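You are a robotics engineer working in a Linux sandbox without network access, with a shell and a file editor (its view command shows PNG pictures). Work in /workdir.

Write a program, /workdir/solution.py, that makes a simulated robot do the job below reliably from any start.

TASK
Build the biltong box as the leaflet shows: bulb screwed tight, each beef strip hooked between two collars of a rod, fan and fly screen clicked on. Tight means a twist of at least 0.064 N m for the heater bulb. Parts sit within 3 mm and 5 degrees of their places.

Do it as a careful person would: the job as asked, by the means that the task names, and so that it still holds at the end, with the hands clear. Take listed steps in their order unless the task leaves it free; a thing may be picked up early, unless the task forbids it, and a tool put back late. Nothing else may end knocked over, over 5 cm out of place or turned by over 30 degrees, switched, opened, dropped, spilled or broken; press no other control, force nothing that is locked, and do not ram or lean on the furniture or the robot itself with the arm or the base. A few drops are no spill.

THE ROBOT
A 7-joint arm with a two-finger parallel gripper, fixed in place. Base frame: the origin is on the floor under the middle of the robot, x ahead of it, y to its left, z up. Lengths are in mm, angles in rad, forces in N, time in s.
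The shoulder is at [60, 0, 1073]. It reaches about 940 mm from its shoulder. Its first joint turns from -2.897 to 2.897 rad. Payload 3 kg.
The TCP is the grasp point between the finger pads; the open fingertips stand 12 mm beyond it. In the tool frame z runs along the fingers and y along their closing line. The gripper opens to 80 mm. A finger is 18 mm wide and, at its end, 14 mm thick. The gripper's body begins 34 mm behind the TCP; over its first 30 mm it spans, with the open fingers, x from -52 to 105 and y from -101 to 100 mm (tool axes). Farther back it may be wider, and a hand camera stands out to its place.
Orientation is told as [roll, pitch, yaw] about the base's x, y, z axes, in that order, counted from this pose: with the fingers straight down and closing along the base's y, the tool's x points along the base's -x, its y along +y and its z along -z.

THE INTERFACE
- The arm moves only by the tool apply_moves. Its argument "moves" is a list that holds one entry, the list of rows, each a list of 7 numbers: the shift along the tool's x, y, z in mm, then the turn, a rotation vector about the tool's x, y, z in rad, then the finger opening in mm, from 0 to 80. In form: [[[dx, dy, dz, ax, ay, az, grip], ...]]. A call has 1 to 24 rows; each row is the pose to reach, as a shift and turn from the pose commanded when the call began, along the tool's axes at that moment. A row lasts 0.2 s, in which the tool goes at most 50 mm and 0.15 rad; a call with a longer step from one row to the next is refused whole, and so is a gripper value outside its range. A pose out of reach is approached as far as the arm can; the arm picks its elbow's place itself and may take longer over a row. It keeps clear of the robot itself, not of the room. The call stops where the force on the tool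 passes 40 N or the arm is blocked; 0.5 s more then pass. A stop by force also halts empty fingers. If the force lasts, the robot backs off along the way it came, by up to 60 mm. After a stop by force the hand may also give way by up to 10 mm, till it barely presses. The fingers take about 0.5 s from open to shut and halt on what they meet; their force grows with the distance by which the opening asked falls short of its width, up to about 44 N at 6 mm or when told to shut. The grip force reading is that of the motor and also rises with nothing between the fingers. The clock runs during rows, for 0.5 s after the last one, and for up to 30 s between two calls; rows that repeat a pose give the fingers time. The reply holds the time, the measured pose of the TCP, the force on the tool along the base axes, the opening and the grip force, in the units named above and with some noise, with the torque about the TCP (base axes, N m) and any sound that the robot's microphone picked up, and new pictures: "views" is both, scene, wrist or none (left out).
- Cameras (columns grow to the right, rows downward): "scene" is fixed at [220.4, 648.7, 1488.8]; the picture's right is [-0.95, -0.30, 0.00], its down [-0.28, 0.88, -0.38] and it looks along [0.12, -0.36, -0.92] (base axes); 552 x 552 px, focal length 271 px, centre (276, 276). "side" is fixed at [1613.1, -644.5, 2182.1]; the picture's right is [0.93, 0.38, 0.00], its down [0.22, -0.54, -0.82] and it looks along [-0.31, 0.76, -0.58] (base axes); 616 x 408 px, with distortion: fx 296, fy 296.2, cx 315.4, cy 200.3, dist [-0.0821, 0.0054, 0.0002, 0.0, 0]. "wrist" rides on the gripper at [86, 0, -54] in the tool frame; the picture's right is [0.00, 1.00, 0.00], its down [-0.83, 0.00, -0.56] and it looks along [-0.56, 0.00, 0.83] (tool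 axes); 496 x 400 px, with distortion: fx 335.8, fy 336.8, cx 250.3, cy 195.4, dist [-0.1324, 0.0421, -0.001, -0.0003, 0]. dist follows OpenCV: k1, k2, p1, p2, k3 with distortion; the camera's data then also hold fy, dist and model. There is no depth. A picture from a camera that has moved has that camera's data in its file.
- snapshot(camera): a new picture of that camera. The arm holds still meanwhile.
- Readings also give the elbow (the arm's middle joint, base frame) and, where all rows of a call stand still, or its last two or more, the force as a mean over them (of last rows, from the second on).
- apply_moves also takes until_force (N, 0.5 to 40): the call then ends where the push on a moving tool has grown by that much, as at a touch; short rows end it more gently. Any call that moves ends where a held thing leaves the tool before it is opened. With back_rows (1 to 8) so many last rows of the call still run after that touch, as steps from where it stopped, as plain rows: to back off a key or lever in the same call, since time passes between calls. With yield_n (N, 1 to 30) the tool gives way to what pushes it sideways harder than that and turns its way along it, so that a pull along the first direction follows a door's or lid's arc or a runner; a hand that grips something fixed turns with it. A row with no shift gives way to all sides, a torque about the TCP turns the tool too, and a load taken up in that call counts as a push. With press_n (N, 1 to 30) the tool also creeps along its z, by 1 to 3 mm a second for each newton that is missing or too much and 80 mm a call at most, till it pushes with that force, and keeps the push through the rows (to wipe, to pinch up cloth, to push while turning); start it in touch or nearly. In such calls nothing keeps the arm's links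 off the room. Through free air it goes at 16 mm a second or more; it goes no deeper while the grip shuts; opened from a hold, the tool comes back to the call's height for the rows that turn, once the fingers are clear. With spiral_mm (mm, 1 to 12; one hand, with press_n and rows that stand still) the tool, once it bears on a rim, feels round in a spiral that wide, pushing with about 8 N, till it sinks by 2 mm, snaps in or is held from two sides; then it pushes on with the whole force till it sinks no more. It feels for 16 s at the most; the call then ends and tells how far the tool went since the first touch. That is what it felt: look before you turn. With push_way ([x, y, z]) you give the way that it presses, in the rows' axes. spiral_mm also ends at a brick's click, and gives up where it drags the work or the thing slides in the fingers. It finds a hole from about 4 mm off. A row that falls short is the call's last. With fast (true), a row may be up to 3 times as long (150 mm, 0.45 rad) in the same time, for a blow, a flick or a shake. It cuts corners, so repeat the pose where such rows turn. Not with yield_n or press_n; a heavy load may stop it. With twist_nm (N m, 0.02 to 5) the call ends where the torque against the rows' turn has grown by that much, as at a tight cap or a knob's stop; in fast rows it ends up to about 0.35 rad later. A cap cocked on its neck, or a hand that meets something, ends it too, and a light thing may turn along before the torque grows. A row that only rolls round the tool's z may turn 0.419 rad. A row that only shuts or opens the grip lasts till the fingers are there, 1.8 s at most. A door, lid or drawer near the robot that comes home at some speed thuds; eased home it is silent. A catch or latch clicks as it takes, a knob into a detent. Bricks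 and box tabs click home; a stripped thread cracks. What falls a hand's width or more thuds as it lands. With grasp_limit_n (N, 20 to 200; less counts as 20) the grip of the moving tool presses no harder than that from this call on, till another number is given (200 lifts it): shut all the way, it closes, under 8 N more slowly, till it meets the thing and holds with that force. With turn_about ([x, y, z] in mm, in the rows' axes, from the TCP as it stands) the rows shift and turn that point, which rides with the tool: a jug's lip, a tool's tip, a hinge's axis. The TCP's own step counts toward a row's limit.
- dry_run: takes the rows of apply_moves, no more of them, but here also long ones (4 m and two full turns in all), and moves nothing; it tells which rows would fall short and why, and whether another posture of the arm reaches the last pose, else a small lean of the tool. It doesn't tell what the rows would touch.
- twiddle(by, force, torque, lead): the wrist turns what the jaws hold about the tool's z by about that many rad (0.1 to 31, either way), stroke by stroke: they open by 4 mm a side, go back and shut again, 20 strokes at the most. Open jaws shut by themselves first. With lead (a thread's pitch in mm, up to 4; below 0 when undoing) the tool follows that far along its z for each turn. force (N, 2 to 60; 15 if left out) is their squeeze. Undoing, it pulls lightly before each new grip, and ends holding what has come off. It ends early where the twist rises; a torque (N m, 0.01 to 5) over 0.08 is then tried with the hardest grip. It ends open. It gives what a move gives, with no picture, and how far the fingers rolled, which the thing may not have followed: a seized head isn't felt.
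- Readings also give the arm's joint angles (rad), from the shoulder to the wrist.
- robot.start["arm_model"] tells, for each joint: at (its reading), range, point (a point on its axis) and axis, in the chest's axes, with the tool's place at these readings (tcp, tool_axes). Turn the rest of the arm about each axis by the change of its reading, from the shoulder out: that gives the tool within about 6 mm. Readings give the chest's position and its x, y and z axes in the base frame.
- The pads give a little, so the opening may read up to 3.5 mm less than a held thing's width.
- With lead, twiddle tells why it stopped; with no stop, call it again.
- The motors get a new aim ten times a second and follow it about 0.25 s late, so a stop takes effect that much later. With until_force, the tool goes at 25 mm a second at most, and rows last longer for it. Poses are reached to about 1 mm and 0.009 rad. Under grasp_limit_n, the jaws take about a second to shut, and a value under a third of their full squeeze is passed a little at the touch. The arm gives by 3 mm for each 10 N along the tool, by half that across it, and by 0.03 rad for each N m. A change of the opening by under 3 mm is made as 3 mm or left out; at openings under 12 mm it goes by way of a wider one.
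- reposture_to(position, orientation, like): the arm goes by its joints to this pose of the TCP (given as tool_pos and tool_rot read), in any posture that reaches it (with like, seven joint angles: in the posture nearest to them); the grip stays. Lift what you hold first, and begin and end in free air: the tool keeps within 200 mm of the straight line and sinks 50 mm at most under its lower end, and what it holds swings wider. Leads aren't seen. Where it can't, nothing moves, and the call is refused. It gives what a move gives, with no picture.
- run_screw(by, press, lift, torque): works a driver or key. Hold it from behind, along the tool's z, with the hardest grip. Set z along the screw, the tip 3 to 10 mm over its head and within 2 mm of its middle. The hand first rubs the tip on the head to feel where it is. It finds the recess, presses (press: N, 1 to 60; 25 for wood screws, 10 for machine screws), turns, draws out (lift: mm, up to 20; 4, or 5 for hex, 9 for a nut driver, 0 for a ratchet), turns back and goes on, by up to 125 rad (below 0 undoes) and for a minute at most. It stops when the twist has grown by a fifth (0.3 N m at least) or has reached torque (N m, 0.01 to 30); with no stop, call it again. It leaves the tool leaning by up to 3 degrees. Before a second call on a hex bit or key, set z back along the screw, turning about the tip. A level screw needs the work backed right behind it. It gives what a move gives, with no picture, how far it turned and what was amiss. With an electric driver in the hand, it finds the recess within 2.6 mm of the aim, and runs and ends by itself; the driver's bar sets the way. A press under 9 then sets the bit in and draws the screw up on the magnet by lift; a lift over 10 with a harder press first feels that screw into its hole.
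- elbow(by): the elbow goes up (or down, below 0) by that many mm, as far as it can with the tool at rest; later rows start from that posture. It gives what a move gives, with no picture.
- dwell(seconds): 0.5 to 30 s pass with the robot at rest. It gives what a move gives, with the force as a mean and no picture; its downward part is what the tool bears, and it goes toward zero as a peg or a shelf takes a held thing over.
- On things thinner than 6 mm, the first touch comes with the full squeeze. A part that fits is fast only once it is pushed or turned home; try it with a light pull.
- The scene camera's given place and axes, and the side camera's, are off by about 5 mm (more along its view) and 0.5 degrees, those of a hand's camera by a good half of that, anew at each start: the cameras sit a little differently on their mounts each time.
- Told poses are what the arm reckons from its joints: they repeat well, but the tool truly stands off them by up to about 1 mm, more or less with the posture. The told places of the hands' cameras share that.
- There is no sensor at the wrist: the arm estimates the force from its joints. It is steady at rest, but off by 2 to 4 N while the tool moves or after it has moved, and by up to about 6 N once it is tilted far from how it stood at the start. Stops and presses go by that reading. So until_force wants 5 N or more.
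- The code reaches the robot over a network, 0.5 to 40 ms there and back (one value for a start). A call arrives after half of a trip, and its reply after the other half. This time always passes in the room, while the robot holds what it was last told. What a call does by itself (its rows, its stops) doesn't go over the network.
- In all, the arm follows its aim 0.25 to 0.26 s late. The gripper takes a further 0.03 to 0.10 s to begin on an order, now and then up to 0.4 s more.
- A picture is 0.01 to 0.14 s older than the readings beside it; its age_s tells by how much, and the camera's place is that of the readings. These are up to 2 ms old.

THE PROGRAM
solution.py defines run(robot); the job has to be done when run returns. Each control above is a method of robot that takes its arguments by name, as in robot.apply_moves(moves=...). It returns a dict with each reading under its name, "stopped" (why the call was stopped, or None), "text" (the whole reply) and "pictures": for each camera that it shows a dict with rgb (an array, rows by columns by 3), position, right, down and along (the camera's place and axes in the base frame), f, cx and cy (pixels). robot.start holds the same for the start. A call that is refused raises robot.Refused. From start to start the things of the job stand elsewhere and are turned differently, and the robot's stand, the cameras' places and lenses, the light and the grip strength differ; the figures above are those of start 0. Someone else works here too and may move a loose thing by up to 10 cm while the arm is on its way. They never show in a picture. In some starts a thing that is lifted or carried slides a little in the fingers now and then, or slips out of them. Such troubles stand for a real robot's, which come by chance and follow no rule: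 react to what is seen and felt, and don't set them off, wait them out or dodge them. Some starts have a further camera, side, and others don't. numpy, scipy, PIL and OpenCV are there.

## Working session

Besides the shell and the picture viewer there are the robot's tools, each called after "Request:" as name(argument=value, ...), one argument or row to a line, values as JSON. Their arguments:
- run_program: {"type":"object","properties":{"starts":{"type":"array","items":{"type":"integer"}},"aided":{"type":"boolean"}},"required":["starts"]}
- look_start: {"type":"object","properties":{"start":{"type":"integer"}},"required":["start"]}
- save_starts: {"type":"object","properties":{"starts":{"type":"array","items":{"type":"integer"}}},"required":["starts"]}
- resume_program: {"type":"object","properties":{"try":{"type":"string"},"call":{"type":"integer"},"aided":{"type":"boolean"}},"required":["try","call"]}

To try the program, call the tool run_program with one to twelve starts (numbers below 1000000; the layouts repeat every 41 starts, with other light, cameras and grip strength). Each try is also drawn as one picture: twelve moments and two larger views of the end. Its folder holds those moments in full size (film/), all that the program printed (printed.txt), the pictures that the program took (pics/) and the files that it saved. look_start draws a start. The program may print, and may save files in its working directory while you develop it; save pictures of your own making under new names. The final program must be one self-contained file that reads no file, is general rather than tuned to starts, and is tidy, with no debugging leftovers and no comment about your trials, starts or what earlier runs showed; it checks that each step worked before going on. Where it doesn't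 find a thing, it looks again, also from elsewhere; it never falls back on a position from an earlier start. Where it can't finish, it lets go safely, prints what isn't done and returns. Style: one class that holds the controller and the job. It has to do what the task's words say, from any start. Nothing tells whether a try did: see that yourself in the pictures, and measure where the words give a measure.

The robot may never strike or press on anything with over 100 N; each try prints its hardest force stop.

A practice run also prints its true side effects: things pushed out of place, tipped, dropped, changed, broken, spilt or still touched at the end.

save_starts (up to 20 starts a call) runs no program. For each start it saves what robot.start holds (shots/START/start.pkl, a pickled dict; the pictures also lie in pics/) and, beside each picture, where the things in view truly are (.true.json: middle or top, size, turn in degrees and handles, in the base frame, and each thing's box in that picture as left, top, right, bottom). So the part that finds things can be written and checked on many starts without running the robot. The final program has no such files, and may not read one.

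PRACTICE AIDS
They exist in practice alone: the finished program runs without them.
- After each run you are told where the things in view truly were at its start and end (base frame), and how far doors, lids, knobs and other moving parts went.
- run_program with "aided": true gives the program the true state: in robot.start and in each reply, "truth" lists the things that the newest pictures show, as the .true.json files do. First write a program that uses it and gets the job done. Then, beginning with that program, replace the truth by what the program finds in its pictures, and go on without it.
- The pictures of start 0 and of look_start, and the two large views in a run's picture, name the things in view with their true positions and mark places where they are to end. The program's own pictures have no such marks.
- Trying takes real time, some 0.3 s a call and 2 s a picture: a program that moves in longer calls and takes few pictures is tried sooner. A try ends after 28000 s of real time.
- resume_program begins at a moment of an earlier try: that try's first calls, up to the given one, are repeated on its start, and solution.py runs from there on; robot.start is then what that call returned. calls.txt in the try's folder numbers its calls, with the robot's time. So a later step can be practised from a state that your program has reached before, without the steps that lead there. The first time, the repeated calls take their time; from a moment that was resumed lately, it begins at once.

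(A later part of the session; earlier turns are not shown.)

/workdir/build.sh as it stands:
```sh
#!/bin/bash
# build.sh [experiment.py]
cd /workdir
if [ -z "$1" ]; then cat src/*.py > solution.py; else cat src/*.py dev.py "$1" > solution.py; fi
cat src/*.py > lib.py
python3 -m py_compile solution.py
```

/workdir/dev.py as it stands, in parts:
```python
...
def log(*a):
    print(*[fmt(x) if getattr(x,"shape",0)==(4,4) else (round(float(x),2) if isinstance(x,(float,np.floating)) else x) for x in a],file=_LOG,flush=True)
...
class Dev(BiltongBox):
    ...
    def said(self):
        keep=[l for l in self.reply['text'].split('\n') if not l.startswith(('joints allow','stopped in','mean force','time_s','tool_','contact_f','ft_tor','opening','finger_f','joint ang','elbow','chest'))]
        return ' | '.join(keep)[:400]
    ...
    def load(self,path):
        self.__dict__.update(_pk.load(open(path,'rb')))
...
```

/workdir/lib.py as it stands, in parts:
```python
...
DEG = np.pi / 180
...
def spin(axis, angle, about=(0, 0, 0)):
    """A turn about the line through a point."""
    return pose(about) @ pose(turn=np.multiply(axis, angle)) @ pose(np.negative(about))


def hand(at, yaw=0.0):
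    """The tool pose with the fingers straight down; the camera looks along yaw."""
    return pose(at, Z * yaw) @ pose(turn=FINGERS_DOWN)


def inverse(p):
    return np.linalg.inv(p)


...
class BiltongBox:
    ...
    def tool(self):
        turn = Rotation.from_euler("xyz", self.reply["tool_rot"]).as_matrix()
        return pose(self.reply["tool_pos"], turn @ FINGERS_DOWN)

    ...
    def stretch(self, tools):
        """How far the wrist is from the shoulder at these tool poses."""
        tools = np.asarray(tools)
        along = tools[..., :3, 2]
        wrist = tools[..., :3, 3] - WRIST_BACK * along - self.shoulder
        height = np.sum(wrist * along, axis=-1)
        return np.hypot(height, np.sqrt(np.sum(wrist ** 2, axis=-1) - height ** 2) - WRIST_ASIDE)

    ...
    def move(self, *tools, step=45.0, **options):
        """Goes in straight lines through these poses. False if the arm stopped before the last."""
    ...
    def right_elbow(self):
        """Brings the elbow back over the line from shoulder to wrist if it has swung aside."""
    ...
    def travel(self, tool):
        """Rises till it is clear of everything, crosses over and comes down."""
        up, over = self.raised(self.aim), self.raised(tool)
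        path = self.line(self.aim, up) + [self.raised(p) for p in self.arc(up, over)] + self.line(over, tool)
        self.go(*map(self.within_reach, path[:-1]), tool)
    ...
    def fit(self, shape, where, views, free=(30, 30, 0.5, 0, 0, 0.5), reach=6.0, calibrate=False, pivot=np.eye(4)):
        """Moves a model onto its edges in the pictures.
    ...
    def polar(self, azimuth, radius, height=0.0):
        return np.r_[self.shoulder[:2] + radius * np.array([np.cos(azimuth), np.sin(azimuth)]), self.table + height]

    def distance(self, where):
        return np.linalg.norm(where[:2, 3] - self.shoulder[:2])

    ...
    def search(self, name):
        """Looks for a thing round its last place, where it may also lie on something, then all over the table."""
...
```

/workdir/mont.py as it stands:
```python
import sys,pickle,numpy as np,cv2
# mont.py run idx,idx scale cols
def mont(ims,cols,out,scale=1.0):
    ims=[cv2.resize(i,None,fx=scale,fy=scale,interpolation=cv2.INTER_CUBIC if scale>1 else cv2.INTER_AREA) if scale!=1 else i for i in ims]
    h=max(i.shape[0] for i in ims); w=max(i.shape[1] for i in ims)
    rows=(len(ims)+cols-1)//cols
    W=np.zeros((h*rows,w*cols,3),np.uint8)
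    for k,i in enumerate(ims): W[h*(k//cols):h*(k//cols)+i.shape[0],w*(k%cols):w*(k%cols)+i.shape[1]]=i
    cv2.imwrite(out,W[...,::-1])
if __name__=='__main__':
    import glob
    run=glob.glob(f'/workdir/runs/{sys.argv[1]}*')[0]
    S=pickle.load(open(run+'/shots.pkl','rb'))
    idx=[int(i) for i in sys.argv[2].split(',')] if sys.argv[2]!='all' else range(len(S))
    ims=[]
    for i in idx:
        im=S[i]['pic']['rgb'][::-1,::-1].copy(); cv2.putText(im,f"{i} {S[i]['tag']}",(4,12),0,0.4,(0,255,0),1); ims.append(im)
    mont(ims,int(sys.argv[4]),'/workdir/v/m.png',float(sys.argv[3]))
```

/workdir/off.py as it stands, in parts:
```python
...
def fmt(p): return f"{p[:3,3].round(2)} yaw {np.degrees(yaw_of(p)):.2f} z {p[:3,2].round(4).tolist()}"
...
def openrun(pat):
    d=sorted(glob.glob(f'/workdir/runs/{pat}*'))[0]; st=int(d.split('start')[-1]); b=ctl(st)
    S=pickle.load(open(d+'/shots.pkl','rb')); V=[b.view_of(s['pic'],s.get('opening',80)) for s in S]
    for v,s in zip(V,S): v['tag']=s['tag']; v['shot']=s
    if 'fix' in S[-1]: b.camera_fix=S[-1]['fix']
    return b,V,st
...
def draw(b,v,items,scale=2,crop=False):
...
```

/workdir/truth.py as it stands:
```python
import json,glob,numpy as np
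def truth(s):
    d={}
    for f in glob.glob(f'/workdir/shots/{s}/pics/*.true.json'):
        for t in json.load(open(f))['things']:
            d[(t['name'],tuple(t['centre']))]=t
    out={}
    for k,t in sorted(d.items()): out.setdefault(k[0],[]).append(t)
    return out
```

View /workdir/runs/036_start14/film.png

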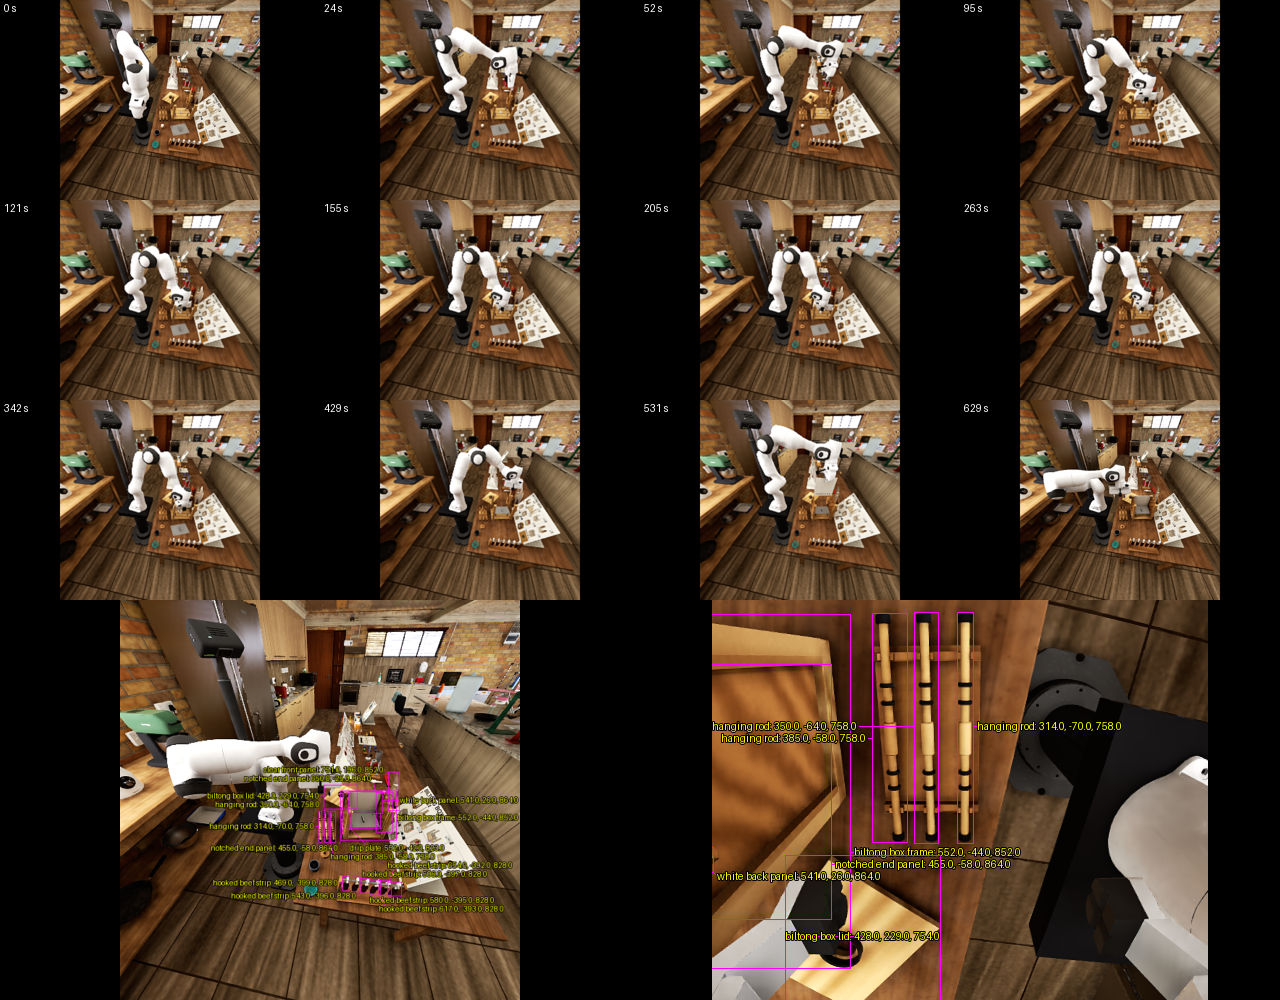

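```bash
cd /workdir; cat > e2.py <<'E'
def run(robot):
    b=Dev(robot); log(b.joint_range)
    az=10*DEG
    for tw in (0,90,-90,180):
        for h in (200,260,330,420):
            b.travel(hand(b.polar(az,520,400),az)); b.right_elbow()
            b.travel(hand(b.polar(az,360,max(h,270)),az+tw*DEG)); b.move(hand(b.polar(az,340,h),az+tw*DEG))
            ok=b.move(hand(b.polar(az,200,h),az+tw*DEG),step=8)
            log(tw,h,ok,'r',b.distance(b.tool),'z',b.tool[2,3]-740,'stretch',b.stretch(b.tool),np.array(b.reply['joint angles']),b.said()[:200])
            b.move(hand(b.polar(az,400,max(h,270)),az+tw*DEG))
E
./build.sh e2.py; python3 - <<'E'
import sys; sys.path.insert(0,'/workdir')
from off import *
for s in (1,2,3,4): print(s,[ (k,np.round(v[0]['centre'])) for k,v in truth(s).items() if k in('biltong box frame','hooked beef strip')])
E
```

```text
1 [('biltong box frame', array([475., 541., 852.])), ('hooked beef strip', array([659., 154., 828.]))]
2 [('biltong box frame', array([381., 466., 852.])), ('hooked beef strip', array([570., 156., 828.]))]
3 [('biltong box frame', array([470., 454., 852.])), ('hooked beef strip', array([638., 113., 828.]))]
4 [('biltong box frame', array([447., 633., 852.])), ('hooked beef strip', array([602., 286., 828.]))]
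```

```bash
cd /workdir; sed -i 's/az=10\*DEG/az=-30*DEG/' e2.py; ./build.sh e2.py
```

```text
(no output)
```

Request:
run_program(
  starts=[4],
  aided=true,
)

```text
start 4: the program ran to its end; ended at 285 s after 108 calls; force stops 0; side effects: none; picture: runs/037_start4/film.png
truly, at the start (base frame, mm): biltong box frame middle [447.0, 633.0, 852.0], turned 137.0 degrees; drip plate middle [644.0, 493.0, 749.0], turned 46.0 degrees; notched end panel middle [249.0, 812.0, 852.0], turned -67.0 degrees; notched end panel middle [286.0, 828.0, 852.0], turned -67.0 degrees; clear front panel middle [323.0, 843.0, 852.0], turned -67.0 degrees; white back panel middle [359.0, 859.0, 852.0], turned -67.0 degrees; hanging rod middle [305.0, 435.0, 758.0], turned -28.0 degrees; hanging rod middle [322.0, 467.0, 758.0], turned -28.0 degrees; hanging rod middle [338.0, 499.0, 758.0], turned -28.0 degrees; hooked beef strip middle [602.0, 286.0, 828.0], turned 39.0 degrees; hooked beef strip middle [631.0, 309.0, 828.0], turned 39.0 degrees; hooked beef strip middle [660.0, 332.0, 828.0], turned 39.0 degrees; hooked beef strip middle [689.0, 356.0, 828.0], turned 39.0 degrees; hooked beef strip middle [718.0, 379.0, 828.0], turned 39.0 degrees; hooked beef strip middle [746.0, 402.0, 828.0], turned 39.0 degrees; biltong box lid middle [94.0, 735.0, 754.0], turned -54.0 degrees
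truly, at the end (base frame, mm): biltong box frame middle [447.0, 633.0, 852.0], turned 137.0 degrees; drip plate middle [644.0, 493.0, 749.0], turned 46.0 degrees; notched end panel middle [249.0, 812.0, 852.0], turned -67.0 degrees; notched end panel middle [286.0, 828.0, 852.0], turned -67.0 degrees; clear front panel middle [323.0, 843.0, 852.0], turned -67.0 degrees; white back panel middle [359.0, 859.0, 852.0], turned -67.0 degrees; hanging rod middle [305.0, 435.0, 758.0], turned -28.0 degrees; hanging rod middle [322.0, 467.0, 758.0], turned -28.0 degrees; hanging rod middle [338.0, 499.0, 758.0], turned -28.0 degrees; hooked beef strip middle [602.0, 286.0, 828.0], turned 39.0 degrees; hooked beef strip middle [631.0, 309.0, 828.0], turned 39.0 degrees; hooked beef strip middle [660.0, 332.0, 828.0], turned 39.0 degrees; hooked beef strip middle [689.0, 356.0, 828.0], turned 39.0 degrees; hooked beef strip middle [718.0, 379.0, 828.0], turned 39.0 degrees; hooked beef strip middle [746.0, 402.0, 828.0], turned 39.0 degrees; biltong box lid middle [94.0, 735.0, 754.0], turned -54.0 degrees
```

```bash
cd /workdir; cut -c1-330 runs/037*/log.txt
```

```text
[[-2.86  2.86]
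 [-1.73  1.73]
 [-2.86  2.86]
 [ 0.1   3.04]
 [-2.86  2.86]
 [-0.58  3.12]
 [-3.65  2.08]]
[3 p-1] ELBOW [0.476, 0.267, -1.159, 1.733, 0.257, 1.307, -0.173]
0 200 False r 244.53 z 200.1 stretch 172.91 [-1.52 -1.73  1.24  3.03  1.26  1.76 -0.89] out of reach, approached as far as the arm can: row 13 (row 13: joint 2, 4 at its end (1 is at the shoulder); short by 5.0 mm and 0.0 rad)
[10 p-1] ELBOW [-2.393, -1.068, 1.33, 1.66, 1.045, 1.737, -0.623]
0 260 False r 213.48 z 260.7 stretch 183.19 [-1.43 -1.68  0.89  3.04  0.9   1.74 -0.82] out of reach, approached as far as the arm can: row 17 (row 17: the arm would meet the robot's body; short by 5.0 mm and 0.0 rad)
[17 p-1] ELBOW [-2.379, -0.981, 1.386, 1.665, 0.96, 1.669, -0.579]
0 330 True r 200.09 z 330.3 stretch 232.95 [-0.18 -1.32 -0.27  2.96 -0.27  1.49  0.3 ] 
0 420 True r 199.86 z 419.7 stretch 314.19 [-0.12 -1.25 -0.23  2.71 -0.21  1.67  0.31] 
90 200 False r 243.8 z 200.2 stretch 172.97 [-1.51 -1.72  1.24  3.03  1.26  1.76 -2.46] out of reach, approached as far as the arm can: row 13 (row 13: joint 2, 4 at its end (1 is at the shoulder); short by 5.0 mm and 0.0 rad)
[34 p-1] ELBOW [-2.456, -1.267, 1.201, 1.639, 1.222, 1.897, -0.682]
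90 260 False r 208.76 z 261.1 stretch 181.95 [-1.46 -1.72  0.9   3.03  0.91  1.8  -2.42] out of reach, approached as far as the arm can: row 18 (row 18: joint 2, 4 at its end (1 is at the shoulder); short by 9.0 mm and 0.0 rad)
[41 p-1] ELBOW [-2.426, -1.196, 1.25, 1.649, 1.155, 1.834, -0.663]
90 330 True r 199.9 z 330.3 stretch 232.85 [-0.2  -1.32 -0.26  2.96 -0.25  1.49 -1.3 ] 
90 420 True r 199.71 z 420.9 stretch 315.26 [-0.11 -1.25 -0.23  2.71 -0.22  1.67 -1.25] 
-90 200 False r 243.89 z 200.0 stretch 172.74 [-1.52 -1.72  1.24  3.03  1.26  1.76  0.68] out of reach, approached as far as the arm can: row 13 (row 13: joint 2, 4 at its end (1 is at the shoulder); short by 4.0 mm and 0.0 rad)
[58 p-1] ELBOW [-2.367, -0.806, 1.496, 1.674, 0.801, 1.557, -0.508]
-90 260 False r 210.37 z 260.5 stretch 182.17 [-1.46 -1.73  0.91  3.03  0.92  1.79  0.72] out of reach, approached as far as the arm can: row 18 (row 18: joint 2, 4 at its end (1 is at the shoulder); short by 10.0 mm and 0.0 rad)
[65 p-1] ELBOW [-2.358, -0.675, 1.569, 1.695, 0.679, 1.478, -0.442]
-90 330 True r 200.48 z 329.6 stretch 232.87 [-1.05 -1.38  0.41  2.95  0.4   1.55  1.11] 
[72 p-1] ELBOW [-1.138, 0.152, 0.672, 1.735, -0.093, 1.288, 0.068]
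-90 420 True r 200.32 z 420.5 stretch 315.88 [-1.1  -1.29  0.31  2.7   0.3   1.72  1.12] 
180 200 False r 271.7 z 200.4 stretch 199.28 [-1.12 -0.87  0.79  3.03  0.73  0.96 -3.65] out of reach, approached as far as the arm can: row 10 (row 10: joint 4, 7 at its end (1 is at the shoulder); short by 10.0 mm and 0.0 rad)
[86 p-1] ELBOW [-2.356, -0.674, 1.571, 1.693, 0.679, 1.477, -0.44]
180 260 False r 209.61 z 261.0 stretch 182.24 [ 0.41 -1.72 -0.9   3.03 -0.91  1.79 -2.3 ] out of reach, approached as far as the arm can: row 18 (row 18: joint 2, 4 at its end (1 is at the shoulder); short by 9.0 mm and 0.0 rad)
[95 p-1] ELBOW [1.45, -0.326, -1.873, 1.728, -0.326, 1.328, 0.216]
180 330 True r 199.91 z 330.4 stretch 232.94 [-0.19 -1.32 -0.26  2.96 -0.26  1.49 -2.85] 
180 420 True r 199.91 z 420.2 stretch 314.36 [-0.07 -1.26 -0.25  2.71 -0.24  1.68 -2.79] 
```

```bash
cd /workdir; head -12 runs/036_start17/log.txt | cut -c1-200; grep -n -B4 -A6 "missed plate" runs/036_start17/log.txt | cut -c1-200; echo; grep -n -A40 "DUMP panel3" runs/036_start7/log.txt | cut -c1-190; echo; grep -n -A14 "DUMP panel3" runs/036_start13/log.txt | cut -c1-190
```

```text
[3 p0] frame 0.62 [497.01 482.35 740.  ] yaw 140.18 z [0.0, 0.0, 1.0]
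[22 p6] frame 0.26 [494.28 481.79 740.  ] yaw 140.92 z [0.0, 0.0, 1.0]
[22 p6] calibrated 0.45 [-0.23 -1.07  6.28  0.8   1.92 -0.03] [490.22 482.57 740.44] yaw 140.27 z [0.0, 0.0, 1.0]
[22 p6] TROUBLE finding the parts the camera could not be calibrated on the frame
[26 p7] frame 0.63 [496.94 482.67 740.  ] yaw 140.32 z [0.0, 0.0, 1.0]
[45 p13] frame 0.27 [494.39 481.79 740.  ] yaw 140.96 z [0.0, 0.0, 1.0]
[45 p13] calibrated 0.46 [-0.02 -1.48  6.17  0.58  2.11 -0.22] [489.94 482.59 740.22] yaw 140.33 z [0.0, 0.0, 1.0]
[45 p13] TROUBLE finding the parts the camera could not be calibrated on the frame
[49 p14] frame 0.55 [494.94 483.48 740.  ] yaw 139.60 z [0.0, 0.0, 1.0]
[68 p20] frame 0.3 [491.97 481.99 740.  ] yaw 140.08 z [0.0, 0.0, 1.0]
[68 p20] calibrated 0.85 [ 2.35 -3.21  5.85  0.42  2.63 -0.74] [486.49 483.49 740.1 ] yaw 140.44 z [0.0, 0.0, 1.0]
[68 p20] red [0.25 0.61]
86-[182 p33] frame 0.81 [486.92 482.98 740.1 ] yaw -39.50 z [0.0, 0.0, 1.0]
87-[182 p33] shove frame 13.54 [0. 0. 0.] yaw 0.00 z [0.0, 0.0, 1.0]
88-[182 p33] chose plate 13.54 [ 0.    0.   19.42] yaw 90.00 z [-0.0, 0.4067, -0.9135]
89-[185 p34] plate 1.0 [637.7  323.86 740.  ] yaw 47.27 z [0.0, 0.0, 1.0]
90:[188 p34] missed plate 0.0
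91-[190 p34] chose plate 17.17 [ 0.   10.   19.42] yaw 90.00 z [-0.0, 0.4067, -0.9135]
92-[193 p35] plate 0.03 [647.06 318.94 740.  ] yaw 37.81 z [0.0, 0.0, 1.0]
93-[199 p37] plate 1.0 [587.3  295.03 740.  ] yaw 45.57 z [0.0, 0.0, 1.0]
94-[199 p37] chose plate 9.61 [  0.   -10.    18.14] yaw -90.00 z [-0.0, -0.1392, -0.9903]
95-[202 p38] plate 1.0 [587.44 295.43 740.  ] yaw 45.58 z [0.0, 0.0, 1.0]
96-[205 p38] took plate z 18.2 F [ 0.6  0.2 -0.1] T [-0.09  0.09  0.08] op 7.6 40.3 q3 -0.03  

267:[552 p86] DUMP panel3
268-[555 p87] frame 0.58 [415.56 445.88 740.1 ] yaw -26.95 z [-0.0, 0.0, 1.0]
269-[555 p87] chose lid 1.52 [ 0.   0.  31.5] yaw 80.00 z [0.0, 0.0, -1.0]
270-[558 p88] lid 0.86 [110.64 532.7  740.  ] yaw 128.15 z [0.0, 0.0, 1.0]
271-[561 p88] missed lid 0.0
272-[563 p88] chose lid 1.52 [ 0.   0.  31.5] yaw 100.00 z [0.0, 0.0, -1.0]
273-[566 p89] lid 0.01 [110.63 532.06 740.  ] yaw 127.04 z [0.0, 0.0, 1.0]
274-[572 p91] lid 0.84 [155.17 618.56 740.  ] yaw 124.21 z [0.0, 0.0, 1.0]
275-[572 p91] chose lid 1.54 [ 0.   0.  31.5] yaw 100.00 z [0.0, 0.0, -1.0]
276-[575 p92] lid 0.89 [155.11 617.79 740.  ] yaw 124.35 z [0.0, 0.0, 1.0]
277-[578 p92] took lid z 31.3 F [1.4 0.  1.3] T [0.02 0.13 0.16] op 55.7 32.3 q3 0.34  
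278-[582 p93] held lid 0.14 0.43 0.81 1.59
279-[582 p93] TRUE lid [ 1.77 -0.75  0.2 ]
280-[584 p93] seat 0 7.6 z 255.0 F [-0.7  1.3  0.7] T [-0.02 -0.12  0.14] op 54.9 30.3 q3 0.39 stopped in row 6: the force on the 
281-[587 p93] seat 1 7.3 z 254.7 F [ 0.7  0.3 -0.5] T [ 0.02 -0.04  0.08] op 54.9 30.3 q3 0.39 stopped in row 3: the force on the 
282-[590 p93] seat 2 7.3 z 254.7 F [0.7 0.8 0.4] T [-0.13  0.03  0.08] op 54.9 30.2 q3 0.39 stopped in row 3: the force on the 
283-[593 p93] seat 3 7.4 z 254.8 F [-0.5  1.6  1. ] T [-0.09 -0.03  0.06] op 54.9 30.3 q3 0.4 stopped in row 3: the force on the 
284-[593 p93] TROUBLE the lid the lid did not go into its seat
285-[597 p94] held lid 0.06 0.42 0.56 1.9
286-[597 p94] TRUE lid [0.9  0.07 0.3 ]
287-[603 p94] ELBOW [0.831, 0.148, 0.611, 1.733, -0.094, 1.29, 0.065]
288-[607 p95] frame 0.56 [415.6  446.15 740.1 ] yaw -26.96 z [-0.0, 0.0, 1.0]
289-[607 p95] chose lid 1.53 [ 0.   0.  31.5] yaw 80.00 z [0.0, 0.0, -1.0]
290-[610 p96] lid 0.79 [155.74 617.62 740.12] yaw 119.26 z [0.0, 0.0, 1.0]
291-[613 p96] took lid z 31.2 F [-1.6  0.5  0.6] T [-0.11 -0.21 -0.01] op 55.9 32.2 q3 -0.01  
292-[615 p96] NOTE stopped in row 5: the held thing left the tool; the commanded pose is now the measured one heard: thud
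293-[615 p96] TROUBLE the lid the lid slipped out of the fingers
294-[619 p97] frame 0.56 [415.66 445.79 740.1 ] yaw -26.93 z [-0.0, 0.0, 1.0]
295-[619 p97] chose lid 1.67 [ 0.   0.  31.5] yaw 80.00 z [0.0, 0.0, -1.0]
296-[622 p98] lid 0.83 [151.68 620.45 740.23] yaw 123.19 z [0.0, 0.0, 1.0]
297-[625 p98] took lid z 31.7 F [-1.8  0.3  1.3] T [ 0.07 -0.06  0.16] op 55.9 32.9 q3 0.04  
298-[629 p99] held lid 0.29 0.44 4.13 1.9
299-[629 p99] TRUE lid [ 0.79  0.18 -0.17]
300-[631 p99] seat 0 0.93 z 248.5 F [-0.9  0.8  0.4] T [-0.1  -0.21  0.  ] op 55.9 33.2 q3 -0.06 stopped in row 7: the force on the 
301-[636 p100] sits lid 0.75 [-0.54 -0.82 -0.33] yaw 0.21 z [-0.0003, 0.0029, 1.0]
302-[636 p100] DUMP lid
303-[636 p100] chose fan 0.94 [ 0.  0. 25.] yaw 160.00 z [0.0, 0.0, -1.0]
304-[639 p101] fan 0.85 [454.45 111.11 740.  ] yaw 0.00 z [0.0, 0.0, 1.0]
305-[642 p101] took fan z 24.8 F [ 0.  -0.1  0.2] T [0.08 0.02 0.17] op 46.9 32.4 q3 -0.13  
306-[646 p102] held fan 0.97 0.95 -0.31 0.86
307-[646 p102] lid 0.73 [416.19 446.1  956.1 ] yaw 153.22 z [-0.0, 0.0, 1.0]

270:[542 p86] DUMP panel3
271-[545 p87] frame 0.63 [628.1   67.06 739.85] yaw -91.71 z [-0.0, -0.0, 1.0]
272-[545 p87] chose lid 0.77 [ 0.   0.  31.5] yaw 100.00 z [0.0, 0.0, -1.0]
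273-[548 p88] lid 0.65 [488.58 341.21 740.  ] yaw 91.44 z [0.0, 0.0, 1.0]
274-[551 p88] missed lid 0.0
275-[553 p88] chose lid 0.75 [ 0.   0.  31.5] yaw 120.00 z [0.0, 0.0, -1.0]
276-[556 p89] lid 0.05 [492.68 343.2  740.  ] yaw 94.25 z [0.0, 0.0, 1.0]
277-[562 p91] lid 0.88 [469.37 436.53 740.  ] yaw 90.47 z [0.0, 0.0, 1.0]
278-[562 p91] lid 0.4 [469.47 420.17 740.  ] yaw 90.48 z [0.0, 0.0, 1.0]
279-[562 p91] lid 0.46 [469.27 446.35 740.  ] yaw 90.47 z [0.0, 0.0, 1.0]
280-[562 p91] chose lid 0.99 [ 0.   0.  31.5] yaw 120.00 z [0.0, 0.0, -1.0]
281-[565 p92] lid 0.79 [468.93 436.83 740.  ] yaw 90.40 z [0.0, 0.0, 1.0]
282-[568 p92] took lid z 31.2 F [ 2.3 -0.4  0.5] T [0.14 0.34 0.09] op 56.9 32.2 q3 0.46  
283-[572 p93] held lid 0.5 0.55 0.84 -0.23
284-[572 p93] TRUE lid [-0.55 -0.11 -0.5 ]
```

```bash
cd /workdir; python3 mont.py 036_start17 0,1,2,3,4,5,6,7,14 0.65 3
```

```text
(no output)
```

View /workdir/v/m.png

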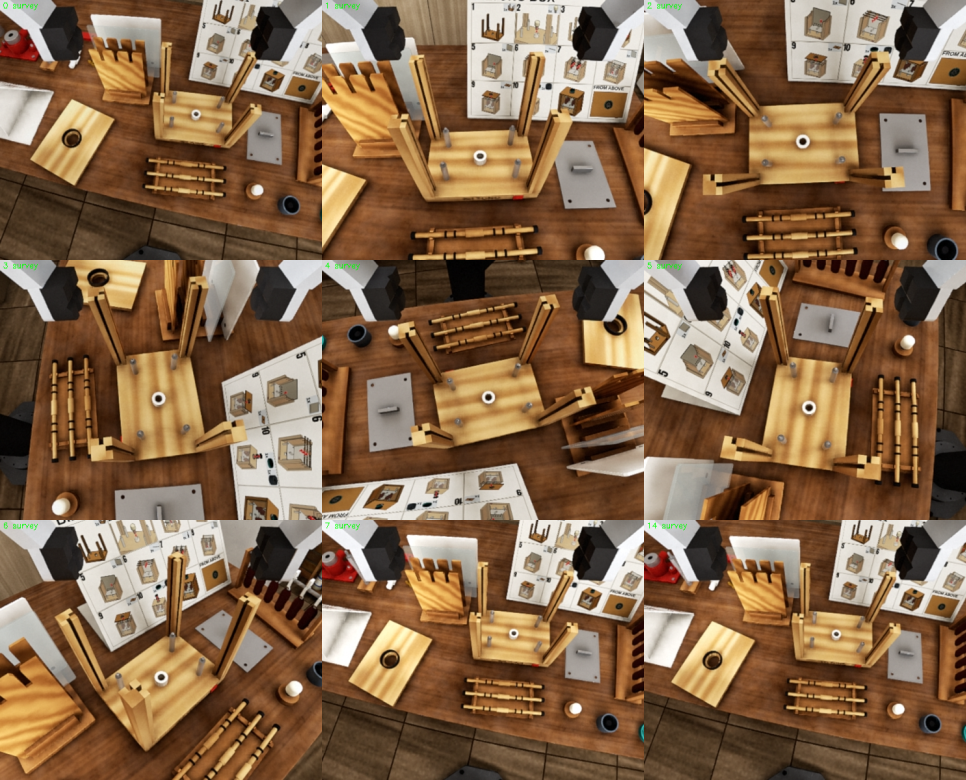

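```bash
cd /workdir; python3 - <<'E'
from off import *
b,V,st=openrun('036_start7'); ims=[]
for i in (92,93,99):
    v=V[i]; s=v['shot']
    ims.append(draw(b,v,[(b.shapes['lid'],v['tool']@s['held'])] if s['load'] else [],1))
    if s['load']:
        shape=dict(b.shapes['lid'],edges=b.shapes['lid']['edges']*(np.arange(12)!=10))
        for a in (-4,-2,0,2,4):
            h=s['held']@spin(Z,a*DEG); w,q=b.fit(shape,v['tool']@h,[v],(1.5,.5,1.5,0,.02,.05),8,pivot=inverse(h)); print(i,a,q,fmt(inverse(v['tool']@s['held'])@w))
b,V,st=openrun('036_start15')
for i in (66,67,68): ims.append(draw(b,V[i],[],1))
mont(ims,3,'v/m.png',0.9)
E
grep -A12 "DUMP strip1" runs/036_start15/log.txt | cut -c1-200
```

```text
93 -4 0.4166666666666667 [-0.76  1.87 -0.57] yaw -3.95 z [-0.0016, 0.0093, 1.0]
93 -2 0.43333333333333335 [-0.77  1.93 -0.54] yaw -1.95 z [-0.0015, 0.0086, 1.0]
93 0 0.4166666666666667 [-0.78  1.88 -0.57] yaw 0.05 z [-0.0016, 0.0091, 1.0]
93 2 0.425 [-0.75  1.91 -0.56] yaw 2.05 z [-0.0016, 0.0089, 1.0]
93 4 0.43333333333333335 [-0.78  1.97 -0.51] yaw 4.00 z [-0.0014, 0.0079, 1.0]
99 -4 0.5083333333333333 [-0.25  1.25 -0.58] yaw -4.34 z [0.0019, 0.0104, 0.9999]
99 -2 0.43333333333333335 [-0.25  1.24 -0.59] yaw -2.07 z [0.0019, 0.0107, 0.9999]
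99 0 0.43333333333333335 [-0.24  1.32 -0.54] yaw -0.06 z [0.0017, 0.0095, 1.0]
99 2 0.425 [-0.26  1.26 -0.58] yaw 1.96 z [0.0018, 0.0103, 0.9999]
99 4 0.4166666666666667 [-0.24  1.25 -0.59] yaw 3.93 z [0.0018, 0.0104, 0.9999]
[415 p64] DUMP strip1
[418 p65] hook 0.85 [699.6  185.19 740.01] yaw 42.48 z [0.0091, -0.0061, 0.9999]
[418 p65] hook 0.67 [700.82 184.22 739.98] yaw -136.81 z [0.0018, -0.0005, 1.0]
[418 p65] chose hook 2.75 [  0.   0. 147.] yaw 180.00 z [0.0, 0.0, -1.0]
[421 p66] hook 0.79 [699.   186.33 740.12] yaw 43.18 z [0.0141, -0.0149, 0.9998]
[425 p66] took hook z 147.5 F [-1.1 -0.7 -0.3] T [ 0.13 -0.16  0.32] op 12.4 21.6 q3 -0.04  
[429 p66] NOTE stopped in row 5: the held thing left the tool; the commanded pose is now the measured one heard: thud
[429 p66] TROUBLE strip 3 the hook slipped out of the fingers
[433 p67] hook 0.25 [701.56 185.95 740.  ] yaw 42.14 z [-0.014, 0.0229, 0.9996]
[433 p67] hook 0.13 [699.93 183.84 740.  ] yaw -138.07 z [-0.0034, 0.0054, 1.0]
[439 p69] stand 0.59 [716.38 197.97 740.  ] yaw 41.97 z [0.0, 0.0, 1.0]
[439 p69] stand 0.42 [696.66 180.22 740.  ] yaw 41.95 z [0.0, 0.0, 1.0]
[439 p69] stand 0.4 [674.74 160.54 740.  ] yaw 41.89 z [0.0, 0.0, 1.0]
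```

View /workdir/v/m.png

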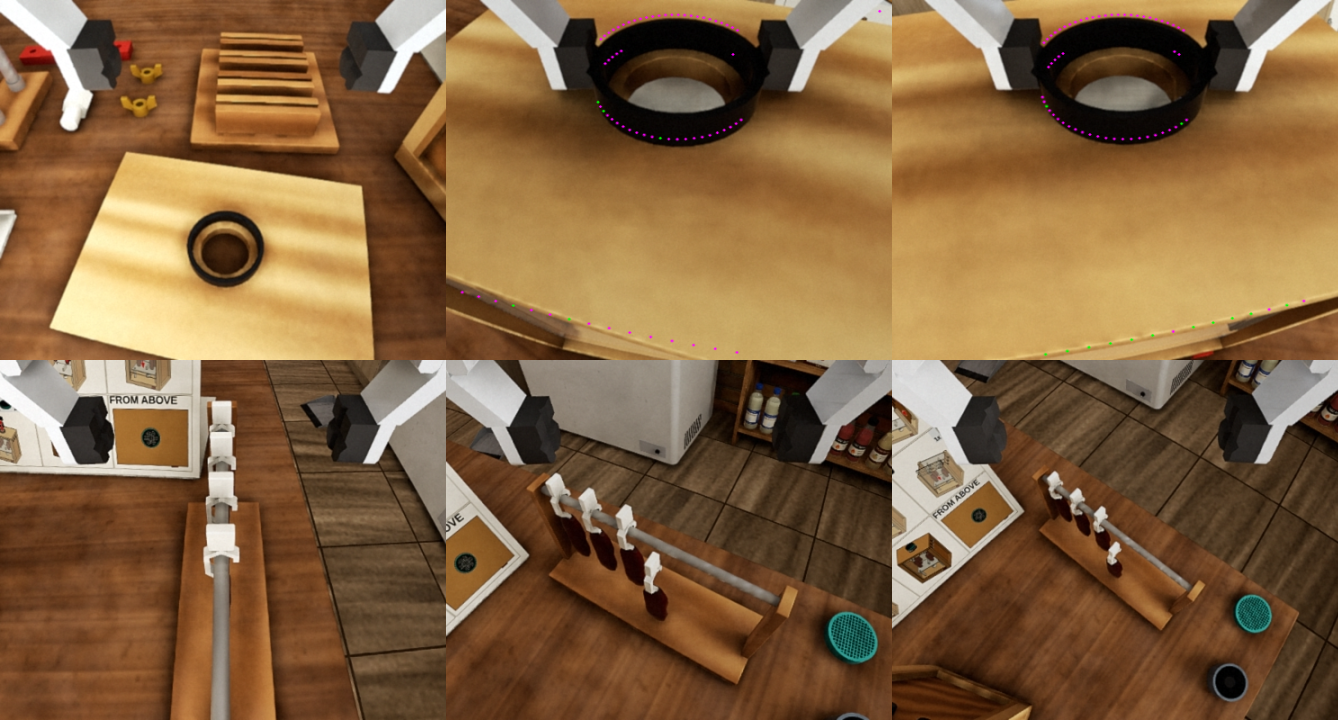

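```bash
cd /workdir; sed -n '/DUMP panel1/,$p' runs/036_start18/log.txt | grep -v "shove" | cut -c1-175 | head -64; python3 mont.py 036_start18 55,56,57,58,59,60 0.8 3
```

```text
[340 p54] DUMP panel1
[341 p54] ELBOW [0.723, 0.122, 0.201, 1.735, -0.023, 1.286, 0.014]
[348 p56] rack 0.73 [337.71 788.34 740.07] yaw -61.33 z [0.0, 0.0002, 1.0]
[348 p56] white 1.0 [391.11 817.7  740.06] yaw -61.42 z [-0.0275, -0.0148, 0.9995]
[348 p56] white 1.0 [391.08 817.68 740.03] yaw -61.42 z [-0.0273, -0.0146, 0.9995]
[348 p56] white 1.0 [391.13 817.71 740.08] yaw -61.42 z [-0.0276, -0.0149, 0.9995]
[348 p56] chose white 61.61 [ 66.   0. 203.] yaw 180.00 z [-0.4067, 0.0, -0.9135]
[353 p56] took white z 202.8 F [0.  0.1 1.2] T [-0.09  0.11  0.18] op 4.1 32.5 q3 0.04  
[359 p57] TRUE white [-1.77 -0.23  0.27]
[359 p57] frame 0.72 [416.61 536.94 740.  ] yaw -129.03 z [-0.0, -0.0, 1.0]
[362 p57] mouth 0 -10.74 z 403.3 F [ 0.   0.9 -0.2] T [-0.07  0.15  0.07] op 4.1 32.1 q3 0.31 stopped in row 10: the force on th 
[366 p57] down 89.88 z 303.5 F [-2.6 -4.1  2.8] T [0.39 0.01 0.  ] op 4.1 32.1 q3 0.32 stopped in row 12: the force on th 
[367 p57] down 89.34 z 300.7 F [-2.7 -3.1  3.9] T [ 0.29 -0.05 -0.09] op 4.1 31.9 q3 0.32 stopped in row 2: the force on the 
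[368 p57] down 88.12 z 297.1 F [-3.9 -3.6  3.9] T [ 0.08 -0.11 -0.01] op 4.1 31.9 q3 0.32 stopped in row 2: the force on the 
[369 p57] bottom 87.04 z 295.2 F [-3.6 -2.2  2.9] T [ 0.11 -0.15 -0.08] op 4.1 31.9 q3 0.32 stopped in row 6: the force on the 
[369 p57] TROUBLE the back panel the white panel did not come to the bottom of its grooves
[378 p57] bottom -7.97 z 195.0 F [0.1 1.5 0.1] T [-0.27  0.01  0.18] op 4.1 32.0 q3 -0.08  
[388 p59] rack 0.68 [337.89 788.17 740.07] yaw -61.19 z [0.0, 0.0002, 1.0]
[388 p59] white 0.49 [391.04 813.82 740.06] yaw -60.16 z [-0.0009, -0.0003, 1.0]
[388 p59] white 0.49 [390.9  813.77 740.09] yaw -60.16 z [0.0004, 0.0002, 1.0]
[388 p59] white 0.56 [390.15 814.56 740.01] yaw -61.12 z [-0.0103, -0.0054, 0.9999]
[388 p59] chose white 62.84 [ 66.   0. 203.] yaw 180.00 z [-0.4067, 0.0, -0.9135]
[393 p59] took white z 202.2 F [-1.3  1.1 -0.2] T [-0.04 -0.09  0.09] op 3.8 32.2 q3 0.0  
[399 p60] TRUE white [ 0.78 -0.08  6.56]
[399 p60] frame 0.74 [417.52 536.78 740.  ] yaw -128.73 z [-0.0, -0.0, 1.0]
[402 p60] mouth 0 0.37 z 414.3 F [ 1.1 -0.4  0.5] T [0.16 0.21 0.08] op 3.8 31.4 q3 0.41 stopped in row 6: the force on the 
[405 p60] mouth 1 0.13 z 414.2 F [ 0.7 -0.7 -1.2] T [ 0.24  0.04 -0.06] op 3.8 31.3 q3 0.41 stopped in row 3: the force on the 
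[408 p60] mouth 2 0.33 z 414.4 F [ 1.1  2.9 -0.2] T [-0.25  0.17  0.07] op 3.8 32.1 q3 0.4 stopped in row 4: the force on the 
[411 p60] mouth 3 0.27 z 414.2 F [ 1.3 -0.2 -1.8] T [0.04 0.23 0.14] op 3.8 31.5 q3 0.39 stopped in row 4: the force on the 
[414 p60] mouth 4 0.27 z 414.2 F [ 0.   0.7 -0.3] T [-0.03  0.15 -0.05] op 3.8 31.9 q3 0.38 stopped in row 4: the force on the 
[417 p60] mouth 5 0.27 z 414.2 F [ 1.   0.7 -1.2] T [0.08 0.08 0.05] op 3.8 32.4 q3 0.36 stopped in row 4: the force on the 
[419 p60] TROUBLE the back panel the white panel did not enter its grooves
[426 p60] mouth 0 3.42 z 235.6 F [ 0.1  1.1 -0.1] T [-0.04  0.05 -0.06] op 3.8 31.8 q3 -0.01 stopped in row 5: the force on the 
[429 p60] mouth 1 1.25 z 233.7 F [-0.4  1.9 -0.4] T [-0.17 -0.08 -0.05] op 3.8 32.0 q3 -0.0 stopped in row 4: the force on the 
[432 p60] mouth 2 0.69 z 233.0 F [0.9 0.3 1.4] T [-0.18  0.19  0.16] op 3.8 31.8 q3 0.01 stopped in row 4: the force on the 
[435 p60] mouth 3 0.69 z 233.0 F [0.  1.5 1.3] T [-0.19  0.11  0.06] op 3.8 31.4 q3 0.01 stopped in row 5: the force on the 
[438 p60] mouth 4 0.56 z 233.0 F [-1.4  1.3 -0.5] T [0.09 0.17 0.1 ] op 3.8 32.0 q3 0.02 stopped in row 6: the force on the 
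[440 p60] mouth 5 0.56 z 233.0 F [0.1 0.8 0.7] T [-0.05  0.18  0.07] op 3.8 31.6 q3 0.02 stopped in row 7: the force on the 
[452 p62] rack 0.7 [337.75 788.35 740.07] yaw -61.22 z [0.0, 0.0002, 1.0]
[452 p62] white 0.5 [390.44 814.41 740.06] yaw -60.40 z [-0.0007, -0.0002, 1.0]
[452 p62] white 0.5 [390.35 814.39 740.09] yaw -60.40 z [0.0, -0.0, 1.0]
[452 p62] white 0.56 [389.48 815.07 740.  ] yaw -61.38 z [-0.0092, -0.0048, 0.9999]
[452 p62] chose white 62.43 [ 66.   0. 203.] yaw 180.00 z [-0.4067, 0.0, -0.9135]
[457 p62] took white z 203.1 F [-1.8  2.  -0.2] T [-0.1  -0.16  0.07] op 3.8 31.6 q3 0.08  
[463 p63] TRUE white [1.13 0.19 6.45]
[463 p63] frame 0.75 [417.72 536.92 740.  ] yaw -128.69 z [-0.0, -0.0, 1.0]
[466 p63] mouth 0 0.36 z 415.2 F [ 1.9  1.7 -1.7] T [0.02 0.29 0.01] op 3.8 32.0 q3 0.38 stopped in row 6: the force on the 
[469 p63] mouth 1 0.12 z 415.1 F [ 2.5  0.9 -0.3] T [0.1  0.27 0.12] op 3.8 32.3 q3 0.37 stopped in row 4: the force on the 
[472 p63] mouth 2 0.06 z 414.9 F [ 0.7 -0.1 -0.4] T [0.13 0.23 0.17] op 3.8 31.9 q3 0.36 stopped in row 4: the force on the 
[475 p63] mouth 3 0.12 z 414.9 F [1.3 1.4 0.8] T [-0.07  0.28 -0.01] op 3.8 32.1 q3 0.35 stopped in row 3: the force on the 
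[478 p63] mouth 4 -0.08 z 414.9 F [-0.5  0.3 -0.1] T [0.14 0.12 0.02] op 3.8 31.5 q3 0.34 stopped in row 3: the force on the 
[481 p63] mouth 5 -0.21 z 414.9 F [-0.2  0.4 -0.7] T [0.06 0.04 0.17] op 3.8 32.0 q3 0.33 stopped in row 3: the force on the 
[483 p63] TROUBLE the back panel the white panel did not enter its grooves
[490 p63] mouth 0 -0.12 z 232.9 F [-1.7  0.4  1. ] T [-0.15 -0.07  0.17] op 3.8 32.3 q3 -0.03 stopped in row 7: the force on the 
[493 p63] mouth 1 2.14 z 235.1 F [ 0.7  0.9 -0.1] T [0.01 0.04 0.05] op 3.5 32.0 q3 -0.03 stopped in row 5: the force on the 
[495 p63] mouth 2 1.87 z 234.9 F [-1.6  0.5  1.7] T [-0.08 -0.25  0.22] op 3.5 31.7 q3 -0.02 stopped in row 7: the force on the 
[498 p63] mouth 3 1.88 z 234.9 F [-0.8 -0.1 -0.2] T [ 0.04  0.08 -0.03] op 3.5 31.7 q3 -0.02 stopped in row 4: the force on the 
[501 p63] mouth 4 1.61 z 234.9 F [-0.2  0.8  1.1] T [-0.05  0.    0.14] op 3.5 32.0 q3 -0.01 stopped in row 4: the force on the 
[504 p63] mouth 5 1.74 z 234.9 F [0.  0.5 1.6] T [-0.23 -0.02  0.11] op 3.5 32.2 q3 0.0 stopped in row 5: the force on the 
[516 p65] rack 0.7 [337.78 788.19 740.07] yaw -61.20 z [0.0, 0.0002, 1.0]
[516 p65] white 0.14 [388.73 818.92 740.06] yaw -61.17 z [-0.0241, -0.0131, 0.9996]
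[516 p65] white 0.03 [389.74 818.27 740.05] yaw -61.07 z [0.0402, 0.0223, 0.9989]
[516 p65] white 0.15 [389.52 819.35 740.06] yaw -61.15 z [-0.0278, -0.0151, 0.9995]
[522 p67] rack 0.7 [337.81 788.32 740.07] yaw -61.16 z [0.0, 0.0002, 1.0]
```

View /workdir/v/m.png

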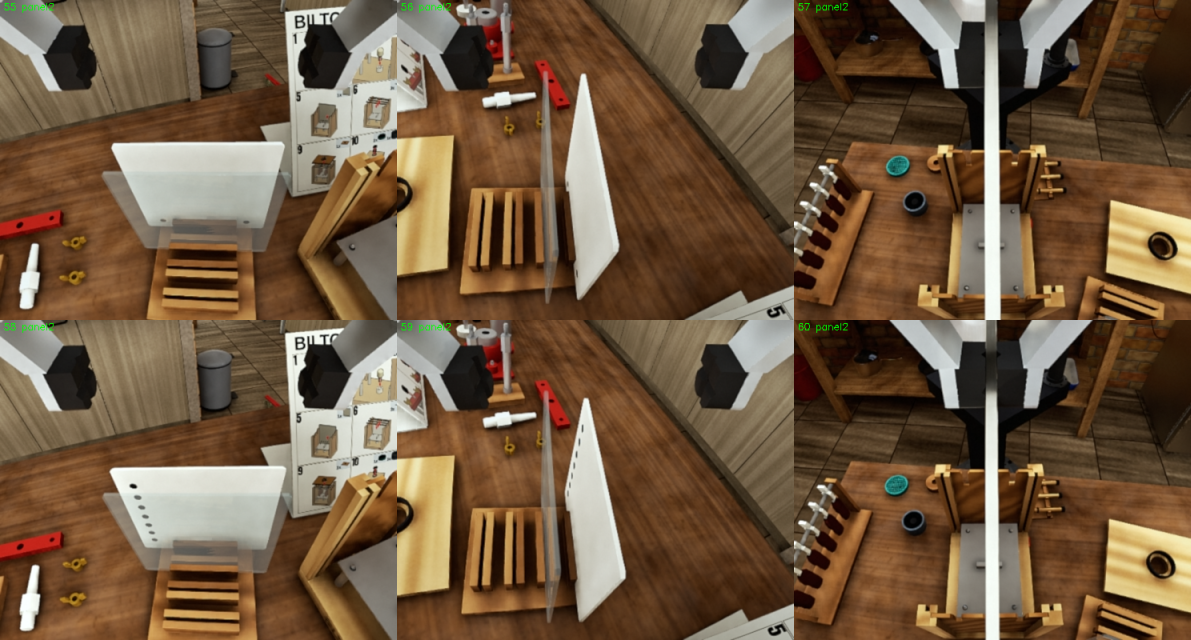

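```bash
cd /workdir; python3 - <<'E'
import glob,re,pickle,numpy as np
for d in sorted(glob.glob('runs/03[456]*')):
    out=[]; c=None
    for l in open(d+'/log.txt'):
        m=re.search(r'chose (end|white|clear) \S+ \[(.*?)\] yaw (\S+) z \[(.*?),',l)
        if m: c=(float(m[2].split()[0]),round(np.degrees(np.arcsin(float(m[4])))))
        m=re.search(r'TRUE (end|white|clear) \[(.*)\]',l)
        if m: t=np.array(m[2].split(),float); out.append(f"{m[1][0]}{'' if c==(0,0) else c}[{t[0]:.1f},{t[1]:.1f},{t[2]:.1f}]")
        m=re.search(r'\] mouth \d (\S+)',l)
        if m: out.append('m'+m[1])
    print(d[6:],*out)
for s in range(0,20,2):
    p=pickle.load(open(f'shots/{s}/start.pkl','rb'))['pictures']; print(s,list(p),np.round(p['scene']['position']),np.round(p['scene']['along'],2),round(p['scene']['f']),p['scene']['rgb'].shape)
E
```

```text
34_start4 e(18.0, 0)[0.1,-0.0,-0.0] e(0.0, -8)[0.8,-0.5,0.2] w(66.0, -8)[1.4,0.3,0.1] c(35.0, -32)[-1.0,0.3,-0.9]
34_start5 e(0.0, -8)[1.4,-1.0,0.7] e(0.0, -8)[0.6,-1.2,0.4] w(66.0, -16)[1.0,-0.0,0.1] c(66.0, -8)[1.2,-0.3,0.1]
34_start6 e[0.6,0.1,-0.2] m-0.44 e[0.7,-0.4,0.0] w(0.0, -16)[0.8,0.2,0.2] c[0.3,-0.2,0.2]
34_start8
35_start10 e[0.7,-0.4,0.5] e[0.7,0.6,0.2] w[0.7,-0.3,-0.1] c[1.3,0.2,-0.2]
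35_start11 e[0.1,0.3,1.0] e[-0.3,-0.3,1.5] w(35.0, -8)[5.9,0.5,5.6] m-0.42 m-0.52 m-0.42 m-0.62 m-0.69 m-1.11 m-1.21 m-1.51 m5.39 m6.21 m5.84 m6.65 m7.04 m7.92 m8.82 m10.25
35_start12 e[0.5,0.2,-0.3] e[-0.1,0.4,0.4] m-0.35 m0.14 w(35.0, 0)[0.5,0.3,0.1] c[1.0,0.4,4.5]
35_start13
35_start8 e[0.9,-0.3,-0.2] e[1.2,-0.2,0.1] w[0.7,-0.2,0.6] c[0.9,-0.4,-0.2]
35_start9 e[-0.7,0.6,-0.4] e[-0.2,-0.2,-0.1] w[0.4,-0.4,0.4] c[-0.5,-0.7,0.4]
36_start11 e[-0.3,-0.4,0.3] e[0.8,0.6,-0.0] w[0.1,-0.2,0.2] c[0.3,-0.4,0.9]
36_start13 e[-0.2,-0.8,-0.1] e[0.1,-0.6,0.1] w[1.1,0.3,0.5] c[1.9,0.2,0.7]
36_start14 e[0.2,-0.5,0.5] e[1.1,0.4,0.1] w[0.9,0.5,0.5]
36_start15 e[0.3,-0.1,0.7] e[0.5,-0.5,0.8] w(0.0, -8)[-0.1,0.7,0.3]
36_start16 e[0.6,-0.6,1.2] e[0.5,-0.2,2.2] w[-0.1,0.1,2.5]
36_start17 e[0.0,-0.6,-0.1] e[0.2,-0.3,-0.4] w[0.2,-0.1,0.6] c[-0.9,0.1,-0.3]
36_start18 e[1.2,0.4,-0.0] e(0.0, -8)[1.3,0.2,-0.3] w(66.0, -24)[-1.8,-0.2,0.3] m-10.74 w(66.0, -24)[0.8,-0.1,6.6] m0.37 m0.13 m0.33 m0.27 m0.27 m0.27 m3.42 m1.25 m0.69 m0.69 m0.56 m0.56 w(66.0, -24)[1.1,0.2,6.5] m0.36 m0.12 m0.06 m0.12 m-0.08 m-0.21 m-0.12 m2.14 m1.87 m1.88 m1.61 m1.74
36_start19 e[-0.1,0.1,0.6] e[-0.3,0.2,0.2] w[0.4,-0.1,-0.2] c[0.8,-0.5,0.2]
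36_start7 e[-0.5,-0.6,0.3] e[0.6,0.2,0.5] w(35.0, -8)[0.1,-0.5,-0.1] c[-0.4,-0.2,0.6]
0 ['scene', 'wrist', 'side'] [ 220.  649. 1489.] [ 0.12 -0.36 -0.92] 271 (552, 552, 3)
2 ['scene', 'wrist', 'side'] [ 220.  649. 1486.] [ 0.09 -0.4  -0.91] 194 (552, 552, 3)
4 ['scene', 'wrist'] [ 399.  499. 1489.] [-0.19 -0.2  -0.96] 206 (552, 552, 3)
6 ['scene', 'wrist', 'side'] [ 400.  649. 1326.] [-0.02 -0.19 -0.98] 185 (552, 552, 3)
8 ['scene', 'wrist', 'side'] [ 400.  648. 1486.] [-0.04 -0.48 -0.87] 185 (552, 552, 3)
10 ['scene', 'wrist', 'side'] [ 399. -500. 1326.] [-0.16  0.13 -0.98] 185 (552, 552, 3)
12 ['scene', 'wrist', 'side'] [ 220.  649. 1326.] [-0.07 -0.33 -0.94] 188 (552, 552, 3)
14 ['scene', 'wrist', 'side'] [ 400. -647. 1490.] [-0.11  0.74 -0.67] 215 (552, 552, 3)
16 ['scene', 'wrist', 'side'] [ 400.  500. 1328.] [-0.02 -0.04 -1.  ] 185 (552, 552, 3)
18 ['scene', 'wrist', 'side'] [  51.  501. 1489.] [ 0.3   0.21 -0.93] 252 (552, 552, 3)
```

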